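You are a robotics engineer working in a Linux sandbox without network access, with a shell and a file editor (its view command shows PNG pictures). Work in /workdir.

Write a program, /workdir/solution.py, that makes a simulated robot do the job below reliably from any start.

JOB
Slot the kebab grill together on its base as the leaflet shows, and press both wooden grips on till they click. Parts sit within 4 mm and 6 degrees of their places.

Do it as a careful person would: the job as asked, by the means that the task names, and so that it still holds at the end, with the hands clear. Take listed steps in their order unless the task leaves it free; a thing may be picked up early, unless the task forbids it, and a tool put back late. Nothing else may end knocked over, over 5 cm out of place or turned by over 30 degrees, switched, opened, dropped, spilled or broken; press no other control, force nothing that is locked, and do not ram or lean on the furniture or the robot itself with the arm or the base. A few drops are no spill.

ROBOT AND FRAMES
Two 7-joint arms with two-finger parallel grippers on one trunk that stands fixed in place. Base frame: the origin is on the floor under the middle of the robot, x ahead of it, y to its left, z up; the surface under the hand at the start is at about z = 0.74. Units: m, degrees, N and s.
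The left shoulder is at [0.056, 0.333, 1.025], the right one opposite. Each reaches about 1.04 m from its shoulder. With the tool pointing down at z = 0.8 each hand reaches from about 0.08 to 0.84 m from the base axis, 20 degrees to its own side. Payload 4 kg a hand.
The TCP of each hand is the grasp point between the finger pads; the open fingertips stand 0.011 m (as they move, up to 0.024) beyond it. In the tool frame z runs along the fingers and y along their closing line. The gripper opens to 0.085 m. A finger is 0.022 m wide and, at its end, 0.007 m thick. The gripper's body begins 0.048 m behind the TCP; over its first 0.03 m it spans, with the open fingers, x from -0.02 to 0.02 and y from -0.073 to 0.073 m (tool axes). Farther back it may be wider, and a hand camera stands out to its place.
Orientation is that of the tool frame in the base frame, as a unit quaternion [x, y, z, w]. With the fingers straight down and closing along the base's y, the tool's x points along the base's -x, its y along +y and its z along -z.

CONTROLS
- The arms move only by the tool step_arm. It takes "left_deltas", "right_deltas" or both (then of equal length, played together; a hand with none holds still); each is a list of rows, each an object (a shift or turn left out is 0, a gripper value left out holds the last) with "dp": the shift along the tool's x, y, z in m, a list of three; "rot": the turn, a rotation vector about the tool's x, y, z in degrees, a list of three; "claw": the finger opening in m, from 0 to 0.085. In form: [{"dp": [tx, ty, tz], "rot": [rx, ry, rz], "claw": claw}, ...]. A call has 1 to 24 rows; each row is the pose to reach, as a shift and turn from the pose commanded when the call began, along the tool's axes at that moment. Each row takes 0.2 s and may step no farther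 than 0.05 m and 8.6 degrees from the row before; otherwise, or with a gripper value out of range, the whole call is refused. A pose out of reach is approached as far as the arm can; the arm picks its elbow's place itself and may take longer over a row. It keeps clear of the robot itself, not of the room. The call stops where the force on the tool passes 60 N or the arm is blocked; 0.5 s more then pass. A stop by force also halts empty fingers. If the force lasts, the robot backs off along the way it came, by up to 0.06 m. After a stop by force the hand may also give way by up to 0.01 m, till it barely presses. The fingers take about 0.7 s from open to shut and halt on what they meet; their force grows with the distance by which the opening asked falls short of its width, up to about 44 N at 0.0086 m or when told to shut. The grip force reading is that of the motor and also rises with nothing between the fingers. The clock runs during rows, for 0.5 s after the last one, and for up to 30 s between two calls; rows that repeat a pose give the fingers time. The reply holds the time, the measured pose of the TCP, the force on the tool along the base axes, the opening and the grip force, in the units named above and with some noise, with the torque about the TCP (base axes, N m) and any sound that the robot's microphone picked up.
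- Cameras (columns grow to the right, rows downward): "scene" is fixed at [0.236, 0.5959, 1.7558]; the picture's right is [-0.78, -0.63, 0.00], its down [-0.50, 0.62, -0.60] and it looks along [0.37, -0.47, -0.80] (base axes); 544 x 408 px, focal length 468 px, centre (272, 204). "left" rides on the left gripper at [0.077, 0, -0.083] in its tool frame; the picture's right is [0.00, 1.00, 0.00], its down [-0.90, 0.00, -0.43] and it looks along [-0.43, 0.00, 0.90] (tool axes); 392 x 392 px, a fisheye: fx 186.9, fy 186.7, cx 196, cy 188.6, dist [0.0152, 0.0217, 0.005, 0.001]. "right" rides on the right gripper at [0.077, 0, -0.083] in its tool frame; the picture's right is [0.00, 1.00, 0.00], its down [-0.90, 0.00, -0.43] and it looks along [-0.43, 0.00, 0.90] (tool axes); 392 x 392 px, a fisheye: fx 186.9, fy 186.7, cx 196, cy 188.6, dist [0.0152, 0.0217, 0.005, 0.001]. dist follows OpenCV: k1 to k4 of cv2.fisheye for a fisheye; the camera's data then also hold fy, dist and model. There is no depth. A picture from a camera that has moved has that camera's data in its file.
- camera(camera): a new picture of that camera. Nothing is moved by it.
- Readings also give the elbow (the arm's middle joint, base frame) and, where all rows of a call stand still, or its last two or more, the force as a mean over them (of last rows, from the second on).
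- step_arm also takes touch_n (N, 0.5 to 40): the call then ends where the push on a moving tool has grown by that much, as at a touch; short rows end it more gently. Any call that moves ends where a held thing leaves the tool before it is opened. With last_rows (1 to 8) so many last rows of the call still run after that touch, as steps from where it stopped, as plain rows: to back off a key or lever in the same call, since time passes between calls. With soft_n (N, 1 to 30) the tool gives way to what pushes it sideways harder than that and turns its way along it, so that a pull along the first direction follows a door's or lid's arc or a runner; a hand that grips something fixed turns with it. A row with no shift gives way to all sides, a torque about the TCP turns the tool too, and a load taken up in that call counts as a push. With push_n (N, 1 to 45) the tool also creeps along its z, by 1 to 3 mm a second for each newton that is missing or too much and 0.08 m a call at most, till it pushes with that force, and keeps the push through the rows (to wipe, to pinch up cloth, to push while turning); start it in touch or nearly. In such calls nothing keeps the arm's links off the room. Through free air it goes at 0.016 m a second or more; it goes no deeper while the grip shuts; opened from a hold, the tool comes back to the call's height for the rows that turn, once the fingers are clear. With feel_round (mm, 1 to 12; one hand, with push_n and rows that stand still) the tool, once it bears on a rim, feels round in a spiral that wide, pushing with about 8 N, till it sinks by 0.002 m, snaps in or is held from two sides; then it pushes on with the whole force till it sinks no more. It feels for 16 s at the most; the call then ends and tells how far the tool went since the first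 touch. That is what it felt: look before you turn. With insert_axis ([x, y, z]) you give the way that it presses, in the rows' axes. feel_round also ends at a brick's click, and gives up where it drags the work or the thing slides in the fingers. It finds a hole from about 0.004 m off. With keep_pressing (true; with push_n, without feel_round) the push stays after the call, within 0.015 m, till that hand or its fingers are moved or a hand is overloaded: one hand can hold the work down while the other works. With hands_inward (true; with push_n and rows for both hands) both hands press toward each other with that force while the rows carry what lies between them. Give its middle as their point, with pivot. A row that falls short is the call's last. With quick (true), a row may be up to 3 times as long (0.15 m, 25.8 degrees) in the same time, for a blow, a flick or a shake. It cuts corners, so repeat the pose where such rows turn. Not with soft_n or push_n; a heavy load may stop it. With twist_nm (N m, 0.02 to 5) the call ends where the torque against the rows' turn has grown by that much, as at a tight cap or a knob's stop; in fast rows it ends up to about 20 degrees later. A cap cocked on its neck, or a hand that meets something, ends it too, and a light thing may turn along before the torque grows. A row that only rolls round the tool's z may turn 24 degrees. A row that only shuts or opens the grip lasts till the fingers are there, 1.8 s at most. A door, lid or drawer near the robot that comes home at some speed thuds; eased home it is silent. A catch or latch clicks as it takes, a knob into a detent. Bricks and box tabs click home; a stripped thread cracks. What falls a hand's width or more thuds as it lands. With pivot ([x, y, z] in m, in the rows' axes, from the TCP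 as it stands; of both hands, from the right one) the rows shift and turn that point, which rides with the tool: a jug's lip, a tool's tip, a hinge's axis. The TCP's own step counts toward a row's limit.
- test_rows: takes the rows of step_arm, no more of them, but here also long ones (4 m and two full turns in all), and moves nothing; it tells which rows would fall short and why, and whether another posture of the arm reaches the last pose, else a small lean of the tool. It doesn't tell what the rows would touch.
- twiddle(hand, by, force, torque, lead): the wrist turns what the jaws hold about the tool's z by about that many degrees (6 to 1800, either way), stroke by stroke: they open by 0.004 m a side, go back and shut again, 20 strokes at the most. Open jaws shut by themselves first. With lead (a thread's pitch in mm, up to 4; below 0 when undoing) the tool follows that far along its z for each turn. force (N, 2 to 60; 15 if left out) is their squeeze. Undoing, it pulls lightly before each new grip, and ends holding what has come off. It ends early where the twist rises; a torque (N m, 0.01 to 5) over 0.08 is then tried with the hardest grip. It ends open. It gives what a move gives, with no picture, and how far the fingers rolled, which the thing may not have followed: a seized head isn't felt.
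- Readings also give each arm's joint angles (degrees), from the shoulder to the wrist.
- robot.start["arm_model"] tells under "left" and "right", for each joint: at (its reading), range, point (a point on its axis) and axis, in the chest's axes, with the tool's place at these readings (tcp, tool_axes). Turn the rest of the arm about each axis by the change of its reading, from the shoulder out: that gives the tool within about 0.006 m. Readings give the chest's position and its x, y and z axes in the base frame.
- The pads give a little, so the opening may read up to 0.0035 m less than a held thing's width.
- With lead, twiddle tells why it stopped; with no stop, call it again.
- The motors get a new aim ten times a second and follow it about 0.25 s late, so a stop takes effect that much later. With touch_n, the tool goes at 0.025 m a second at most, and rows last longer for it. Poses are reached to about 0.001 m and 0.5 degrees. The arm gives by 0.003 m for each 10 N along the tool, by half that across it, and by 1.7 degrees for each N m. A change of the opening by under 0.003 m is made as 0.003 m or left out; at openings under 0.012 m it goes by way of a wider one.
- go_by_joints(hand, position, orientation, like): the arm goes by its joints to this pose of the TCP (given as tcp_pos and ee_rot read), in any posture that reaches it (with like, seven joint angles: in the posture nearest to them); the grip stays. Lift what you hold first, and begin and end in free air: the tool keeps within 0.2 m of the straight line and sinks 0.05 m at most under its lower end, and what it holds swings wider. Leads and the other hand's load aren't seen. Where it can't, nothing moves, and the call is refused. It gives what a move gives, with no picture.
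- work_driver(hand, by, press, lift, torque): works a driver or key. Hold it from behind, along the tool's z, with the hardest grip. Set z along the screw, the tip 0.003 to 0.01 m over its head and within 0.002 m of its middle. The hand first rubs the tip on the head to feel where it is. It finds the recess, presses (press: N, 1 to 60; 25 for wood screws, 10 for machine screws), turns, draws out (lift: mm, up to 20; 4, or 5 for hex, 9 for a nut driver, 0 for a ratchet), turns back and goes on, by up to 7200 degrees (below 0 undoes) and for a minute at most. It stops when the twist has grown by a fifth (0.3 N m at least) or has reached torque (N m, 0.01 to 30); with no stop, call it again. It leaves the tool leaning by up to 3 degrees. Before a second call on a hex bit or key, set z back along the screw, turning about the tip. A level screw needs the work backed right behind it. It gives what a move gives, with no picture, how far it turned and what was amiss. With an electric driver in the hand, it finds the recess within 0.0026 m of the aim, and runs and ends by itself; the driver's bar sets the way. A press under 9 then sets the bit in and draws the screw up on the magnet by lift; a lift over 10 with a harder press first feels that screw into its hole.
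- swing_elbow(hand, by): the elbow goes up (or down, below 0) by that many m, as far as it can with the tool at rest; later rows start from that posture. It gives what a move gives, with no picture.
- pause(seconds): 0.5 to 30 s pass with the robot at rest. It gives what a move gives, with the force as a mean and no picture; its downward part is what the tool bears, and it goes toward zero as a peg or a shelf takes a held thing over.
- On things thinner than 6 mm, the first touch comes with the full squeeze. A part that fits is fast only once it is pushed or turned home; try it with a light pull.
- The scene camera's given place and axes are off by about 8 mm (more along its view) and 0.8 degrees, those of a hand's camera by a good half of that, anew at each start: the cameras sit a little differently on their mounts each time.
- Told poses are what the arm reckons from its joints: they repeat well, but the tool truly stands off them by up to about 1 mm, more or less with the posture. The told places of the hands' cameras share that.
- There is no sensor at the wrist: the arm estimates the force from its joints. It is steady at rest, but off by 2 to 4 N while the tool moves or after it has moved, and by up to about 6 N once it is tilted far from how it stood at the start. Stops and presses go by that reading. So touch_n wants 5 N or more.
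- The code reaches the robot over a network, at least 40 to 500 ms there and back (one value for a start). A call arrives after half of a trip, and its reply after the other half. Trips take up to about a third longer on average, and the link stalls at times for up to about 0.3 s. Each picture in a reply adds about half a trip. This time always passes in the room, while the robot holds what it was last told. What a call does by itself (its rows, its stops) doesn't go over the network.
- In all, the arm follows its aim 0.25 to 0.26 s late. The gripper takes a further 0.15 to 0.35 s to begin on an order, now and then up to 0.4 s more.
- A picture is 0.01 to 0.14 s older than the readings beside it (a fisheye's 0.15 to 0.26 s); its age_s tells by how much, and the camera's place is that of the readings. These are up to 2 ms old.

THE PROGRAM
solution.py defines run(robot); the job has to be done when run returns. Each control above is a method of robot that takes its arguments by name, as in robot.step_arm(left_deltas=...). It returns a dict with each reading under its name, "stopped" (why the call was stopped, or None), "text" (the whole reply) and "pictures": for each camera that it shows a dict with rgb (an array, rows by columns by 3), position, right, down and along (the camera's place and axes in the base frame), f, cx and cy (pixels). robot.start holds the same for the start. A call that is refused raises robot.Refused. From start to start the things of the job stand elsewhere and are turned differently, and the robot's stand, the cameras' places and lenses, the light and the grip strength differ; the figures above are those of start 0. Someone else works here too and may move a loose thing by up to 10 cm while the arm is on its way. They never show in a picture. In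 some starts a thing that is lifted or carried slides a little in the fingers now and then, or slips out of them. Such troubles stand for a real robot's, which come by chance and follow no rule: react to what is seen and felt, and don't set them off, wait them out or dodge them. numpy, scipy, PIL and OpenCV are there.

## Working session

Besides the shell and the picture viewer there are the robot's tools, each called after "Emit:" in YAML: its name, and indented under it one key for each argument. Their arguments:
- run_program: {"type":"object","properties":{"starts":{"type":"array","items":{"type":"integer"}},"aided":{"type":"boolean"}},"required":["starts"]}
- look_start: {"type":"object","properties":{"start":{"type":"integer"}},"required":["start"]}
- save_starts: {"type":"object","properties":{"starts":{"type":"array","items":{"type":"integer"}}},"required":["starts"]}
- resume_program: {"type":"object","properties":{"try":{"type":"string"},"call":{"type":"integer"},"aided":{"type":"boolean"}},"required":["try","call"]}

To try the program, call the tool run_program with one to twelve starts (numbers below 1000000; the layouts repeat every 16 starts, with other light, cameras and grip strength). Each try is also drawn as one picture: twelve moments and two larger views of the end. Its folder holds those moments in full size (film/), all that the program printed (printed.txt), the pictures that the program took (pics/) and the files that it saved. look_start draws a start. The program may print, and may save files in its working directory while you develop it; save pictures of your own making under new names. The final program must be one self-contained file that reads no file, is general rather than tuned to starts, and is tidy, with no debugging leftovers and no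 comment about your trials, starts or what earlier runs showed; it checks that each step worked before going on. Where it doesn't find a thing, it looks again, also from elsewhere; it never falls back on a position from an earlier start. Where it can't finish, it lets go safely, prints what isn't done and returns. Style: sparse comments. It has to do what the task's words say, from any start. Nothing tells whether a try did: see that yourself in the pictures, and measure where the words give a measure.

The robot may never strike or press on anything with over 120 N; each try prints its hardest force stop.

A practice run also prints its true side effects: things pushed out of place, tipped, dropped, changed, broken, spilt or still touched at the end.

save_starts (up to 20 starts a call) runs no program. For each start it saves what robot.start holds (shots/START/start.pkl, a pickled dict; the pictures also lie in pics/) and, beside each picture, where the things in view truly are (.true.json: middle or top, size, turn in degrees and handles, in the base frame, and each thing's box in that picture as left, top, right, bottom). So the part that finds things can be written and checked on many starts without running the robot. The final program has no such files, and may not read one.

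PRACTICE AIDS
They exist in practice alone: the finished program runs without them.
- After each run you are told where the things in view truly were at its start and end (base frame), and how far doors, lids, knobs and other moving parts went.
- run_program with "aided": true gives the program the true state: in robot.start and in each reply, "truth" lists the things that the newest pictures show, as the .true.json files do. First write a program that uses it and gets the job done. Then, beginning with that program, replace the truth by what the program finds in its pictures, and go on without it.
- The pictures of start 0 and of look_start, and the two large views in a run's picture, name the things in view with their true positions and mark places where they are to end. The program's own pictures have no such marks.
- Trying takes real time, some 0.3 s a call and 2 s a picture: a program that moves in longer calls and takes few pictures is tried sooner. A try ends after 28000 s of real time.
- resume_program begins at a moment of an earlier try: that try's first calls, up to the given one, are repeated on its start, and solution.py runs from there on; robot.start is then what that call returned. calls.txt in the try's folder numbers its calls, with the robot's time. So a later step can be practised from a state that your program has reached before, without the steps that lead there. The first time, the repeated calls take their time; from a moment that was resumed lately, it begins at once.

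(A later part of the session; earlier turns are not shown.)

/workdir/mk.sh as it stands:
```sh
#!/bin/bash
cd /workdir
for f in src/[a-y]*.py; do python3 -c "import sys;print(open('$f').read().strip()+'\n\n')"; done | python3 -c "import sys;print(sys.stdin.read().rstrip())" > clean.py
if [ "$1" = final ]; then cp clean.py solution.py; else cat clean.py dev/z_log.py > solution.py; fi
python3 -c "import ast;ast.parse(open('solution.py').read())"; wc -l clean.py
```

```bash
cd /workdir && grep -n -B8 -A14 "recentre" runs/046_start54/log.txt | cut -c1-260 | head -80; for s in 48 53 56 57 58; do echo == $s; grep -n -B7 "<take none" runs/046_start$s/log.txt | grep -v "play" | cut -c1-170; done
```

```text
211-1068.9   track [79, 80] base[0.755 0.155 0.759] y91 base 0.17/99 end  0.05/122 end  0.17/44 side 0.00/10 side 0.39/258 char 0.07/102 wire 0.25/146 err [127.5  41.3   0.6] t0/0 play [-0.1 -2.4  0.   0.  -0.  -0.2] [  5.7 -11.8   0.2   0.3  -0.2  -1.4]
212-1068.9   track [79, 80] base[0.628 0.113 0.76 ] y90 base 0.89/96 end  0.41/112 end  0.67/102 side 0.60/255 side 0.49/204 char 0.53/225 wire 0.24/279 err [ 0.8 -0.9  1.9] t0/1 play [ 1.2 -1.   0.5 -0.  -0.9  0.3] [ 5.7 -4.8 -0.2  1.2  0.8 -0. ]
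213-1075.0      * right [ 0.6266 -0.0016  0.9144] F [ 1.6 -0.3 14.1] gap 0.0219 ['heard: snap'] [ 34.  55.  13.  44. -11.  82. -26.]
214-1076.2   steps True 175.3:4.2 175.3:6.8 175.2:9.2 175.1:11.5 174.4:14.1 174.4:9.2
215-1082.0   track [81, 82] base[0.627 0.113 0.76 ] y90 base 0.94/103 end  0.61/65 end  0.69/130 side 0.59/259 side 0.59/209 char 0.57/192 wire 0.71/257 wood 0.65/109 err [ 0.5 -0.6  1.8] t0/1 play [ 6.1 -1.2  0.  -0.  -0.5  0.2] [-0.6  1.1  0.4 -0.   0.1 -0.4
216-1082.0   track [81, 82] base[0.626 0.183 0.758] y90 base 0.51/82 end  0.19/79 end  0.07/100 side 0.41/234 side 0.44/202 char 0.42/138 wire 0.37/279 wood 0.38/108 err [-0.9 69.2  0.2] t0/0 play [  6.7 -10.6   1.    0.3  -0.1  -0.8] [-0.3 -0.8 -3.2  0.5 -0.4
217-1082.0   track [81, 82] base[0.756 0.188 0.758] y91 base 0.08/92 end  0.09/77 end  0.14/38 side 0.00/20 side 0.42/232 char 0.21/74 wire 0.24/161 wood 0.01/98 err [129.   73.6   0.3] t0/0 play [ 6.3 -7.4  0.  -0.3 -0.2 -0.9] [ 0. -0. -0.  0.  0.  0.]
218-1082.0   track [81, 82] base[0.627 0.113 0.76 ] y90 base 0.94/105 end  0.62/65 end  0.70/131 side 0.59/259 side 0.58/214 char 0.57/192 wire 0.72/253 wood 0.65/111 err [ 0.4 -0.7  1.7] t0/0 play [ 6.2 -1.2 -0.  -0.1 -0.5  0.2] [-0.5  1.1  0.3 -0.1  0.1 -0.4
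219:1088.3  >recentre P[0.    0.    0.128] y90
220-1088.3   >drag wire[0.62  0.115 0.889] y-180 P[0.626 0.114 0.87 ] y-180 
221-1103.1     track [83] wire[0.62  0.112 0.889] y180 wire 0.66/112 err [-6.9 -2.6  2. ] t0/0
222-1103.1     track [83] wire[0.62  0.112 0.889] y180 wire 0.67/113 err [-7.  -2.7  2. ] t0/0
223-1106.1     track [84] wire[0.621 0.114 0.889] y180 wire 0.61/174 err [-6.1 -1.3  1.8] t0/0
224-1106.1     track [83, 84] wire[0.621 0.113 0.889] y180 wire 0.64/294 err [-6.2 -2.   1.7] t0/0
225-1118.6    <take left wire[0.621 0.113 0.889] y180 w56  lean0 c0.3 gap 0.0559 force 37.1 span 0.628 [ 21.  47.  -1.  64.   0.  70. -21.]
226-1126.7    track [85] wire[0.623 0.109 0.889] y-180 wire 0.68/120 err [-9.4 -2.7  1.8] t0/0
227-1126.7    track [85] wire[0.621 0.109 0.889] y-180 wire 0.68/116 err [-10.5  -2.7   1.8] t0/0
228-1126.7   track [86, 87] base[0.628 0.113 0.76 ] y90 base 0.89/87 end  0.71/44 end  0.80/67 side 0.76/135 side 0.59/96 char 0.66/78 wood 0.89/32 wire 0.81/133 err [ 1.  -1.2  1.7] t0/0 play [-0.1  2.5  1.  -0.2 -0.3  0. ] [-4.5  3.5  0.  -0.2 -0.4  0.2]
229-1126.7   track [86, 87] base[0.628 0.113 0.759] y90 base 0.89/87 end  0.72/46 end  0.82/67 side 0.73/133 side 0.59/97 char 0.67/81 wood 0.86/31 wire 0.81/131 err [ 0.7 -1.   0.6] t0/0 play [ 0.1  2.6  1.2 -0.2 -0.2 -0. ] [-4.2  3.4  0.1 -0.2 -0.3  0.1]
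230-1126.7   track [86, 87] base[0.756 0.113 0.759] y90 base 0.13/73 end  0.42/29 end  0.19/85 side 0.00/64 side 0.74/85 char 0.03/112 wood 0.00/6 wire 0.19/104 err [129.5  -1.3   0.5] t0/0 play [0. 0. 0. 0. 0. 0.] [-5.   1.1  0.1 -0.  -0.2  1.8]
231-1126.7   track [86, 87] base[0.628 0.113 0.76 ] y90 base 0.89/87 end  0.72/46 end  0.79/67 side 0.76/135 side 0.59/97 char 0.65/79 wood 0.86/33 wire 0.80/133 err [ 1.  -1.2  1.7] t0/0 play [-0.1  2.5  1.  -0.2 -0.4  0. ] [-4.5  3.4  0.  -0.2 -0.4  0.2]
232:1126.7  >recentre P[0.    0.    0.128] y90
233-1126.7   >drag wire[0.632 0.109 0.889] y-180 P[0.627 0.113 0.87 ] y-180 
234-1132.3     track [88] wire[0.632 0.109 0.889] y-180 wire 0.78/130 err [-0.5 -2.5  2.3] t0/0
235-1132.3     track [88] wire[0.632 0.11  0.889] y-180 wire 0.78/130 err [-0.5 -2.5  2.4] t0/0
236-1137.1     track [89] wire[0.632 0.111 0.889] y180 wire 0.87/145 err [-0.3 -0.9  2.2] t0/0
237-1137.1     track [88, 89] wire[0.632 0.11  0.889] y-180 wire 0.84/277 err [-0.4 -1.6  2.2] t0/0
238-1148.7    <take left wire[0.632 0.11  0.889] y-180 w56  lean0 c0.3 gap 0.0559 force 35.2 span 0.636 [ 20.  48.  -1.  61.   0.  71. -21.]
239-1156.3    track [90] wire[0.627 0.111 0.889] y180 wire 0.84/125 err [ 0.1 -2.2  2.2] t0/0
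240-1156.3    track [90] wire[0.627 0.111 0.889] y180 wire 0.84/125 err [ 0.1 -2.3  2.2] t0/0
241-1156.3   track [91, 92] base[0.629 0.113 0.76 ] y90 base 0.89/106 end  0.65/48 end  0.75/61 side 0.49/122 side 0.71/75 char 0.62/81 wood 0.90/47 wire 0.87/122 err [ 1.6 -1.2  1.6] t0/0 play [ 0.1  2.1  1.1 -0.1 -0.6  0.1] [ 0.7  2.   0.  -0.2 -0.3 -0.1]
242-1156.3   track [91, 92] base[0.629 0.129 0.758] y90 base 0.68/107 end  0.21/44 end  0.38/54 side 0.45/128 side 0.59/71 char 0.72/64 wood 0.75/52 wire 0.38/126 err [ 1.9 15.   0.2] t0/0 play [-0.5  1.1  0.9 -0.1 -0.1  0. ] [ 1.6  6.2  0.2  0.  -0.2 -0.2]
243-1156.3   track [91, 92] base[0.764 0.131 0.758] y88 base 0.31/67 end  0.14/24 end  0.11/68 side 0.00/62 side 0.21/137 char 0.10/142 wood 0.00/7 wire 0.11/104 err [137.1  17.3   0.2] t0/0 play [0. 0. 0. 0. 0. 0.] [ 0.9 10.2  0.1 -0.1 -0.1  1.2]
244-1156.3   track [91, 92] base[0.629 0.113 0.76 ] y90 base 0.90/106 end  0.65/47 end  0.74/62 side 0.50/123 side 0.71/73 char 0.58/84 wood 0.89/32 wire 0.87/122 err [ 1.7 -1.1  1.6] t0/1 play [ 0.2  2.5  1.  -0.2 -0.4  0. ] [ 0.6  2.   0.  -0.2 -0.4 -0.1]
245-1156.3  >relay right wood[ 0.65  -0.1    0.752] y90 w26 P[ 0.587 -0.175  0.752] y-90 lean0 c0.0
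246-1176.5    track [93] wood[ 0.65  -0.1    0.752] y90 wood 0.90/36 err [-0.7 -0.8  0.6] t90/90
== 48
11- 131.4     wood[ 0.505 -0.114  0.751] y7 0.97 err [ 0.4 -0.6  0.3] t90/90
12- 131.4  <base_goal P[0.612 0.027 0.74 ] y176 cpu 3
13- 131.4  >relay right wood[0.495 0.005 0.751] y69 w26 P[ 0.625 -0.137  0.751] y0 lean0 c0.0
14- 170.8    track [8] wood[0.495 0.004 0.751] y68 wood 0.89/34 err [ 0.9 -0.5 -0.1] t90/90
15- 178.5    track [9] wood[0.494 0.003 0.751] y69 wood 0.89/57 err [ 0.1 -0.9  0. ] t90/90
16- 178.5    track [8, 9] wood[0.494 0.003 0.751] y69 wood 0.93/92 err [ 0.3 -0.7  0.1] t90/90
17- 178.5    rolled cap [-0.93  0.36  0.  ] rating 0.43 [(159.0, 90)]
18: 178.5   <take none 0 gap 0.046
--
28- 230.3  >relay right wood[ 0.505 -0.114  0.751] y7 w26 P[ 0.5   -0.137  0.751] y0 lean0 c0.0
29- 238.4    track [12] wood[ 0.505 -0.114  0.751] y6 wood 0.85/23 err [ 0.2 -0.7  0.3] t90/90
30- 238.4    track [12] wood[ 0.505 -0.114  0.751] y6 wood 0.90/38 err [ 0.2 -0.6  0.1] t90/90
31- 238.4    track [12] wood[ 0.505 -0.114  0.751] y6 wood 0.87/27 err [ 0.2 -0.8  0.3] t90/90
32- 246.4    track [13] wood[ 0.505 -0.114  0.751] y6 wood 0.91/62 err [-0.1 -0.8  0.5] t90/90
33- 246.4    track [12, 13] wood[ 0.505 -0.114  0.752] y6 wood 0.93/81 err [-0.  -0.8  0.6] t90/90
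34- 246.4    rolled cap [-0.11  0.99  0.  ] rating 0.42 [(96.0, 90)]
35: 246.4   <take none 0 gap 0.0465
--
219-1336.7    track [84, 85] wood[ 0.624 -0.225  0.752] y-121 wood 0.97/118 err [-1.1 -0.   0.5] t90/90
220-1336.7    rolled cap [ 0.86 -0.51 -0.  ] rating 0.41 [(-31.0, 90)]
221-1350.9   <take right wood[ 0.624 -0.225  0.751] y-121 w76 P[ 0.625 -0.225  0.74 ] y-120 lean25 c1.2 gap 0.076 force 25.2 span 0.680 [  2.  70.  -2.  45. -12.  87. -31
222-1350.9   <headroom 0.79 cpu 0
223-1380.1   track [86] wood[ 0.625 -0.226  0.753] y-120 wood 0.39/24 err [-12.5   6.3  -0. ] t0/0
224-1380.1   track [86] wood[ 0.638 -0.235  0.751] y59 wood 0.89/32 err [-0.2 -2.6 -2.1] t0/90
225-1380.1   track [86] wood[ 0.638 -0.235  0.751] y59 wood 0.90/38 err [ 0.  -2.8 -2.1] t0/90
226:1380.1  <take none 0 gap 0.046
227-1380.1  >relay right wood[ 0.638 -0.235  0.751] y59 w76 P[ 0.638 -0.235  0.74 ] y59 lean25 c1.9
228-1392.0    track [87] wood[ 0.637 -0.232  0.751] y61 wood 0.71/34 err [-0.6  0.4 -2.1] t0/90
229-1392.0    track [87] wood[ 0.636 -0.231  0.751] y59 wood 0.56/37 err [-1.7  1.3 -2. ] t0/90
230-1392.0    track [87] wood[ 0.636 -0.231  0.751] y59 wood 0.56/37 err [-1.6  1.4 -2.1] t0/90
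231-1400.4    track [88] wood[ 0.638 -0.233  0.752] y59 wood 0.78/82 err [-0.2 -0.9 -1. ] t0/90
232-1400.4    track [87, 88] wood[ 0.637 -0.233  0.753] y59 wood 0.73/119 err [-0.6 -0.5 -0.2] t0/90
233-1400.4    rolled cap [-0.  0.  1.] rating 0.42 [(149.0, 0)]
234:1400.4   <take none 0 gap 0.0848
== 53
129- 731.0  >relay left wood[0.377 0.2   0.751] y138 w26 P[ 0.464 -0.194  0.751] y60 lean0 c0.0
130- 747.0    track [56] wood[0.378 0.199 0.751] y137 wood 0.91/39 err [0.9 0.1 0.3] t90/90
131- 754.0    track [57] wood[0.377 0.199 0.752] y138 wood 0.89/79 err [0.4 0.2 0.6] t90/90
132- 754.0    track [56, 57] wood[0.378 0.199 0.752] y138 wood 0.92/104 err [0.7 0.2 0.8] t90/90
133- 754.0    rolled cap [-0.67 -0.74  0.  ] rating 0.44 [(-132.0, 90)]
134: 754.0   <take none 0 gap 0.046
--
148- 829.4    rolled cap [ 0.86 -0.5  -0.  ] rating 0.43 [(-30.0, 90)]
149- 842.3   <take right wood[ 0.475 -0.201  0.751] y-120 w76 P[ 0.475 -0.2    0.74 ] y-120 lean25 c1.2 gap 0.0759 force 22.0 span 0.534 [  4.  52.  -3.  88. -14.  61. -2
150- 842.3   <headroom 0.79 cpu 0
151- 863.1     * SHORT right from [ 0.4673 -0.1952  0.7981] to [ 0.4673 -0.1952  1.03  ] [ 0.78 -0.46 -0.43] at [ 0.4679 -0.1957  0.8583] [ 0.78 -0.45 -0.43] off 0.3 7 [ 
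152- 877.3   track [62] wood[ 0.475 -0.201  0.753] y-121 wood 0.90/37 err [ 0.6 -1.3  0. ] t0/0
153- 884.1   track [63] wood[ 0.475 -0.201  0.753] y-121 wood 0.00/71 err [-51.4  41.7   0. ] t0/0
154- 884.1   rolled cap [ 0. -0.  1.] rating 0.13 []
155: 884.1  <take none 1 gap 0.0465
156- 897.5   track [64] wood[ 0.475 -0.201  0.753] y-121 wood 0.00/30 err [-51.4  41.7   0. ] t0/0
157- 897.5   track [64] wood[ 0.524 -0.241  0.751] y60 wood 0.56/39 err [-2.   2.1 -1.9] t0/90
158- 897.5   track [64] wood[ 0.524 -0.241  0.751] y60 wood 0.56/39 err [-2.   2.1 -1.9] t0/90
159: 897.5  <take none 1 gap 0.0465
160- 897.5  >relay right wood[ 0.524 -0.241  0.751] y60 w76 P[ 0.524 -0.241  0.74 ] y60 lean25 c1.2
161- 909.7    track [65] wood[ 0.525 -0.242  0.751] y59 wood 0.60/31 err [-1.3  1.  -1.8] t0/90
162- 909.7    track [65] wood[ 0.526 -0.243  0.751] y62 wood 0.63/37 err [ 0.2  0.3 -2. ] t0/90
163- 909.7    track [65] wood[ 0.526 -0.243  0.751] y61 wood 0.66/37 err [ 0.5  0.2 -1.9] t0/90
164- 917.3    track [66] wood[ 0.526 -0.243  0.752] y60 wood 0.82/85 err [ 0.1 -0.1 -1.1] t0/90
165- 917.3    track [65, 66] wood[ 0.527 -0.244  0.753] y59 wood 0.76/115 err [ 1.  -1.1 -0.2] t0/90
166- 917.3    rolled cap [-0. -0.  1.] rating 0.41 [(149.0, 0)]
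167: 917.3   <take none 1 gap 0.0851
--
191-1011.3  >relay left wood[0.431 0.107 0.751] y103 w26 P[ 0.464 -0.194  0.751] y60 lean20 c1.3
192-1028.1    track [75] wood[0.432 0.107 0.751] y103 wood 0.91/39 err [ 2.1 -0.3  0. ] t90/90
193-1035.5    track [76] wood[0.431 0.107 0.751] y103 wood 0.82/40 err [0.6 0.1 0.1] t90/90
194-1035.5    track [75, 76] wood[0.431 0.107 0.751] y103 wood 0.93/94 err [ 1.1 -0.1  0.4] t90/90
195-1035.5    rolled cap [-0.97 -0.22  0.  ] rating 0.48 [(-167.0, 90)]
196:1035.5   <take none 1 gap 0.0465
== 56
83- 568.2   track [40] char[ 0.428 -0.239  0.761] y99 char 0.97/113 err [ 1.1 -0.7  0.2] t0/0
84- 575.3   track [41] char[ 0.433 -0.234  0.761] y99 char 0.42/140 err [-7.8 53.6  0.3] t0/0
85: 575.3  <take none 1 gap 0.0299
86- 592.9   track [42] char[ 0.433 -0.235  0.761] y99 char 0.57/117 err [-8.2 52.6  0.2] t0/0
87- 592.9   track [42] char[ 0.442 -0.289  0.761] y99 char 0.97/124 err [ 0.5 -0.7  0.1] t0/0
88- 592.9   track [42] char[ 0.442 -0.289  0.761] y99 char 0.97/124 err [ 0.5 -0.6  0.2] t0/0
89: 592.9  <take none 1 gap 0.0299
--
130- 798.2  >relay right wood[ 0.484 -0.062  0.751] y147 w26 P[ 0.489 -0.168  0.751] y60 lean0 c0.0
131- 808.6    track [59] wood[ 0.484 -0.06   0.751] y146 wood 0.91/39 err [ 0.4  0.6 -0.1] t90/90
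132- 815.9    track [60] wood[ 0.484 -0.061  0.751] y147 wood 0.91/61 err [ 0.3 -0.2  0. ] t90/90
133- 815.9    track [59, 60] wood[ 0.484 -0.061  0.751] y147 wood 0.94/97 err [0.3 0.1 0.2] t90/90
134- 815.9    rolled cap [-0.55 -0.83  0.  ] rating 0.45 [(-124.0, 90)]
135: 815.9   <take none 1 gap 0.0464
--
175-1009.2  >relay right wood[ 0.629 -0.082  0.752] y55 w26 P[ 0.562 -0.1    0.752] y90 lean10 c0.5
176-1016.6    track [73] wood[ 0.63  -0.083  0.752] y55 wood 0.91/39 err [ 0.6 -0.7  0.6] t90/90
177-1023.0    track [74] wood[ 0.63  -0.082  0.752] y55 wood 0.86/59 err [ 0.7 -0.2  0.8] t90/90
178-1023.0    track [73, 74] wood[ 0.63  -0.082  0.752] y55 wood 0.92/110 err [ 0.7 -0.1  1.2] t90/90
179-1023.0    rolled cap [-0.82  0.58  0.  ] rating 0.47 [(145.0, 90)]
180:1023.0   <take none 1 gap 0.0461
--
185-1036.2    rolled cap [-0.82  0.58  0.  ] rating 0.51 [(145.0, 90)]
186-1049.4   <take right wood[ 0.629 -0.082  0.751] y55 w26 P[ 0.562 -0.1    0.751] y-90 lean10 c0.5 gap 0.0264 force 29.8 span 0.578 [19. 53. -2. 77. -6. 42. 39.]
187-1049.4   <headroom 0.80 cpu 0
188-1070.1  >relay right wood[ 0.575 -0.1    0.751] y-90 w76 P[ 0.575 -0.1    0.74 ] y-90 lean25 c1.4
189-1082.3    track [77] wood[ 0.574 -0.101  0.751] y-90 wood 0.81/38 err [ 0.5 -0.5  0.3] t90/90
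190-1082.3    track [77] wood[ 0.574 -0.1    0.751] y90 wood 0.90/38 err [ 0.3 -0.4 -0.1] t90/90
191-1082.3    track [77] wood[ 0.574 -0.1    0.751] y90 wood 0.83/38 err [ 0.3 -0.4 -0.1] t90/90
192:1082.3   <take none 1 gap 0.0853
== 57
96- 590.2   track [43] char[ 0.468 -0.235  0.762] y71 char 0.96/108 err [ 0.4 -0.4  0.5] t0/0
97- 597.3   track [44] char[ 0.469 -0.236  0.762] y71 char 0.01/105 err [18.9 72.4  0.5] t0/0
98: 597.3  <take none 1 gap 0.03
99- 614.3   track [45] char[ 0.478 -0.23   0.762] y71 char 0.54/102 err [27.6 78.2  0.5] t0/0
100- 614.3   track [45] char[ 0.451 -0.309  0.761] y71 char 0.95/122 err [ 0.5 -1.2  0.4] t0/0
101- 614.3   track [45] char[ 0.451 -0.309  0.762] y71 char 0.94/122 err [ 0.5 -1.2  0.6] t0/0
102: 614.3  <take none 1 gap 0.03
--
209-1112.6     wood[ 0.423 -0.044  0.751] y91 0.95 err [ 1.5 -1.   0.3] t90/90
210-1112.6     wood[0.399 0.144 0.751] y175 0.97 err [-0.3  0.1  0.2] t90/90
211-1112.6  >relay left wood[0.399 0.144 0.751] y175 w26 P[ 0.494 -0.211  0.751] y150 lean0 c0.0
212-1132.5    track [84] wood[0.4   0.145 0.751] y175 wood 0.89/32 err [0.8 0.7 0.3] t90/90
213-1139.8    track [85] wood[0.4   0.143 0.752] y175 wood 0.73/81 err [ 0.7 -1.4  0.6] t90/90
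214-1139.8    track [84, 85] wood[0.4   0.143 0.752] y175 wood 0.81/90 err [ 0.8 -0.8  0.9] t90/90
215-1139.8    rolled cap [-0.09 -1.    0.  ] rating 0.43 [(-95.0, 90)]
216:1139.8   <take none 1 gap 0.0468
--
256-1338.3  >relay right wood[ 0.423 -0.044  0.751] y91 w26 P[ 0.489 -0.169  0.751] y60 lean0 c0.0
257-1350.3    track [98] wood[ 0.424 -0.043  0.751] y91 wood 0.90/38 err [ 2.7 -0.4  0.4] t90/90
258-1357.6    track [99] wood[ 0.423 -0.044  0.752] y91 wood 0.82/61 err [ 1.6 -1.1  0.5] t90/90
259-1357.6    track [98, 99] wood[ 0.423 -0.044  0.752] y91 wood 0.90/99 err [ 1.9 -0.7  0.7] t90/90
260-1357.6    rolled cap [-1.   -0.02  0.  ] rating 0.43 [(-179.0, 90)]
261:1357.6   <take none 1 gap 0.046
== 58
262-1493.2  >relay left wood[0.706 0.111 0.752] y141 w26 P[ 0.589 -0.257  0.752] y120 lean20 c2.5
263-1510.5    track [98] wood[0.706 0.111 0.752] y141 wood 0.89/34 err [1.1 0.1 0.7] t90/90
264-1518.6    track [99] wood[0.705 0.11  0.752] y141 wood 0.77/40 err [-0.1 -1.   1. ] t90/90
265-1518.6    track [98, 99] wood[0.705 0.11  0.752] y141 wood 0.86/72 err [ 0.3 -0.6  1.5] t90/90
266-1518.6    rolled cap [-0.63 -0.78  0.  ] rating 0.48 [(-129.0, 90)]
267:1518.6   <take none 0 gap 0.0461
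--
287-1668.0    track [104, 105] wood[ 0.551 -0.3    0.752] y-120 wood 0.92/129 err [-0.1 -1.3  0.6] t90/90
288-1668.0    rolled cap [ 0.87 -0.5  -0.  ] rating 0.43 [(-30.0, 90)]
289-1682.5   <take right wood[ 0.551 -0.3    0.751] y-120 w76 P[ 0.55 -0.3   0.74] y-120 lean25 c1.2 gap 0.0761 force 21.3 span 0.609 [ -5.  60.  -2.  69. -10.  74. -22.]
290-1682.5   <headroom 0.79 cpu 0
291-1714.4   track [106] wood[ 0.551 -0.3    0.753] y-120 wood 0.91/39 err [ 1.4 -1.4  0. ] t0/0
292-1718.4   track [107] wood[ 0.551 -0.3    0.753] y-120 wood 0.00/76 err [-37.6  62.6   0. ] t0/0
293-1718.4   rolled cap [ 0. -0.  1.] rating 0.13 []
294:1718.4  <take none 1 gap 0.0463
295-1736.3   track [108] wood[ 0.551 -0.3    0.753] y-120 wood 0.00/35 err [-37.6  62.6   0. ] t0/0
296-1736.3   track [108] wood[ 0.587 -0.362  0.751] y61 wood 0.56/41 err [-2.3  0.6 -1.9] t0/90
297-1736.3   track [108] wood[ 0.587 -0.362  0.751] y61 wood 0.56/41 err [-2.3  0.6 -1.8] t0/90
298:1736.3  <take none 1 gap 0.0463
299-1736.3  >relay right wood[ 0.587 -0.362  0.751] y61 w26 P[ 0.564 -0.319  0.751] y60 lean0 c0.0
300-1753.7    track [109] wood[ 0.591 -0.365  0.751] y61 wood 0.91/39 err [ 2.3 -2.  -1.8] t0/90
301-1761.5    track [110] wood[ 0.592 -0.366  0.751] y61 wood 0.42/70 err [ 3.  -2.5 -1.8] t0/90
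302-1761.5    rolled cap [ 0. -0.  1.] rating 0.29 [(151.0, 0)]
303:1761.5   <take none 2 gap 0.0463
```

```bash
cd /workdir && cat dev/t41.py; cat dev/ed.py; cat dev/res.py | head -60; sed -n 196,212p runs/046_start54/log.txt | cut -c1-290
```

```text
# offsets of fitted parts from a run's pics: t41.py RUN "x,y,yaw" "group;group"
import sys,glob,json; sys.path.insert(0,'/workdir')
from clean import *
np.set_printoptions(suppress=True,linewidth=200,precision=2)
run=sys.argv[1]; bx,by,yaw=eval(sys.argv[2])
mounts={c:Link(CAMERA,(4,4,5,.5,.5,.5)) for c in('left','right')}
def view(n):
    f=glob.glob(f'/workdir/runs/{run}/pics/{int(n):03d}_*.png')[0]; d=json.load(open(f[:-4]+'.json')); d['rgb']=cv2.imread(f)[...,::-1].copy()
    for k in('position','right','down','along'): d[k]=np.array(d[k])
    axes=np.stack([d['right'],d['down'],d['along']],1); tool=Pose(d['position'],Rotation.from_matrix(axes).as_matrix())*CAMERA.inv()
    return View(d,mounts[f.split('_')[-1][:-4]],[(tool,0.03)])
def grill():
    base=loosen(Body(BASE,Link(flat(bx,by,TABLE,yaw))),4,2)
    return [base]+[Body(s,base.chain[0],Link(p,PLAY[s])) for s in(END,SIDE,COAL,GRID) for p in PLACES[s]]
for n,g in enumerate(sys.argv[3].split(';')):
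    V=[view(k) for k in g.split()]; G=grill()
    fit(V,G,reaches=(10,7,5,4,3,2)); fit(V,G)
    if not n:
        for m in mounts.values(): m.renew(m.pose)
    print(g[:20],G[0].pose.t*1000,[(b.shape.name[:4],'%.2f'%b.score,(G[0].pose.inv()(centre(b))-b.chain[1].prior(b.shape.middle))*1000,'%.1f'%wrap(b.pose.yaw-G[0].pose.yaw,90)) for b in G[-2:]])
def sub(p,*pairs):
    p='/workdir/'+p; s=open(p).read()
    for a,b in pairs:
        assert s.count(a)==1,(p,a,s.count(a))
        s=s.replace(a,b)
    open(p,'w').write(s)
def between(p,a,b,new):
    p='/workdir/'+p; s=open(p).read(); i=s.index(a); j=s.index(b,i) if b else len(s)
    open(p,'w').write(s[:i]+new+s[j:])
# builds solution.py that restores the job's state from a shot of an earlier run (for resume_program)
import sys,pickle,os,numpy as np
run,k=sys.argv[1],int(sys.argv[2]); stop=sys.argv[3] if len(sys.argv)>3 else 'None'
spot=sys.argv[4]
os.system('cd /workdir && ./mk.sh')
S=pickle.load(open(f'/workdir/runs/{run}/shots.pkl','rb')); st=pickle.load(open('/workdir/shots/0/start.pkl','rb'))
mounts={c:[np.array(x).tolist() for x in [d for d in S if d['cam']==c][-1]['mount']] for c in('left','right')}
lit=lambda B:[(n,t.tolist(),R.tolist()) for n,t,R in B]
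model={a:{'point':[np.array(st['arm_model'][a]['point'][0]).tolist()]} for a in('left','right')}
open('/workdir/solution.py','a').write(f'''

_SH = {{s.name: s for s in (BASE, END, SIDE, COAL, GRID, GRIP, RACK)}}
_init2 = Job.__init__
def _restored(j, robot):
    robot.start.setdefault('arm_model', {model!r})
    _init2(j, robot)
    for a in j.arms: a.mount.renew(Pose(*{mounts!r}[a.name]))
    B = [fixed(_SH[n], Pose(t, R)) for n, t, R in {lit(S[k]['bodies'])!r}]
    j.base = B[0]; j.furniture = [b for b in B if b.shape is RACK]
    for b in B[1:]:
        if b.shape is RACK: continue
        home = [p for p in j.vacant(b.shape) if b.pose.near(j.base.pose * p, 0.006, 6)]
        j.enter(b.shape, home[0]) if home else j.loose.append(b)
    j.ground = cv2.convexHull(np.concatenate([Pose(t, R)(_SH[n].rim) for n, t, R in {lit(S[8]['bodies'])!r}])[:, :2].astype(np.float32))
    for a in j.arms: a.bound = (a.side * j.ground[:, 0, 1]).max() + 0.15
    j.spot = np.array({spot})
    j.stands = [fixed(_SH[n], Pose(t, R)) for n, t, R in {lit(S[8]['bodies'][1:5])!r}]
Job.__init__ = _restored
_step2 = Job.step
def _limited(j):
    if len(j.fitted) >= {stop}: raise Enough('enough')
    _step2(j)
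Job.step = _limited
''')
1022.9   track [75] wood[ 0.527 -0.177  0.753] y-121 wood 0.90/37 err [ 1.5 -1.6  0. ] t0/0
1026.4   track [76] wood[ 0.526 -0.177  0.753] y-121 wood 0.94/68 err [ 0.6 -1.8  0.2] t0/0
1026.4   track [75, 76] wood[ 0.526 -0.177  0.753] y-121 wood 0.96/105 err [ 0.9 -1.6  0.4] t0/0
1026.4   rolled cap [0. 0. 1.] rating 0.32 [(149.0, 0)]
1034.0  <take right wood[ 0.526 -0.177  0.753] y-121 w22  lean0 c0.0 gap 0.0219 force 42.4 span 0.493 [19. 45.  1. 97. -1. 38. 42.]
1034.0  >install right wood[ 0.526 -0.177  0.753] y-121 w22  lean0 c0.0 P[-0.115  0.     0.147] y90
1040.5   <vantage P[0.586 0.159 0.97 ] y-0 cpu 0
1052.8    track [77, 78] base[0.628 0.113 0.759] y90 base 0.91/109 end  0.63/87 end  0.76/119 side 0.59/279 side 0.59/178 char 0.62/199 wire 0.81/293 err [ 0.7 -0.8  1.2] t0/1 play [ 1.1 -0.2  0.2  0.1  0.   0.4] [-0.5 -1.3  0.1  0.  -0.5  0. ]
1052.8    track [77, 78] base[0.625 0.28  0.758] y92 base 0.24/96 end  0.23/139 end  0.50/4 side 0.31/158 side 0.32/133 char 0.25/100 wire 0.21/189 err [ -1.8 165.6   0. ] t0/0 play [ 3.2  4.2 -0.   0.   0.   1.8] [-0.9  3.5  0.1  0.1 -0.2 -1.2]
1052.8    track [77, 78] base[0.755 0.281 0.758] y90 base 0.14/119 end  0.14/106 end  0.12/4 side 0.00/14 side 0.38/140 char 0.04/23 wire 0.18/67 err [128.4 166.8   0.1] t0/0 play [ 0.   0.4  0.   0.  -0.   0. ] [ 4.5  4.4 -0.1 -0.2  0.1  0.2]
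1052.8    track [77, 78] base[0.628 0.113 0.759] y90 base 0.89/110 end  0.66/87 end  0.72/128 side 0.63/261 side 0.58/187 char 0.60/206 wire 0.71/292 err [ 0.6 -0.9  1.4] t0/1 play [ 1.  -0.5  0.2  0.1 -0.   0.5] [ 5.7 -1.2 -0.  -0.1 -0.3  0.1]
1052.8   gauge #77 off [  0.4   0.5 -28.9] [ 0.17 -0.84 -0.32] slid [0.7 0.2 3.2] [-0.   0.2 -0.2] wood 0.52/54 base 0.91/110 end  0.64/88 end  0.72/129 side 0.61/262 side 0.59/177 char 0.60/203 wire 0.71/293 err [-0.4 -0.7  2.8] t1/1
1068.9   steps True 45.4:1.8 36.4:-1.7 193.7:-0.4 190.6:-0.5 189.6:-0.4 186.3:-0.8 185.2:-0.6 182.9:-0.7 180.8:-0.2 179.2:0.5 176.5:-1.0 175.5:0.9 175.4:3.3 seat 173.0 F [0.7 0.9 3.3]
1068.9   track [79, 80] base[0.628 0.113 0.76 ] y90 base 0.88/100 end  0.41/115 end  0.70/99 side 0.62/263 side 0.52/195 char 0.57/217 wire 0.69/295 err [ 0.7 -0.8  1.8] t0/1 play [ 1.2 -0.8  0.6 -0.1 -0.8  0.4] [ 5.6 -1.2 -0.3  0.1 -0.5  0.2]
1068.9   track [79, 80] base[0.627 0.155 0.759] y90 base 0.39/86 end  0.16/85 end  0.12/104 side 0.38/267 side 0.45/186 char 0.55/184 wire 0.29/262 err [ 0.3 41.   0.6] t0/0 play [ 0.1 -0.   0.8 -0.3 -0.8  0.2] [  7.8 -11.3  -0.   -0.4  -0.1  -2.7]
1068.9   track [79, 80] base[0.755 0.155 0.759] y91 base 0.17/99 end  0.05/122 end  0.17/44 side 0.00/10 side 0.39/258 char 0.07/102 wire 0.25/146 err [127.5  41.3   0.6] t0/0 play [-0.1 -2.4  0.   0.  -0.  -0.2] [  5.7 -11.8   0.2   0.3  -0.2  -1.4]
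1068.9   track [79, 80] base[0.628 0.113 0.76 ] y90 base 0.89/96 end  0.41/112 end  0.67/102 side 0.60/255 side 0.49/204 char 0.53/225 wire 0.24/279 err [ 0.8 -0.9  1.9] t0/1 play [ 1.2 -1.   0.5 -0.  -0.9  0.3] [ 5.7 -4.8 -0.2  1.2  0.8 -0. ]
```

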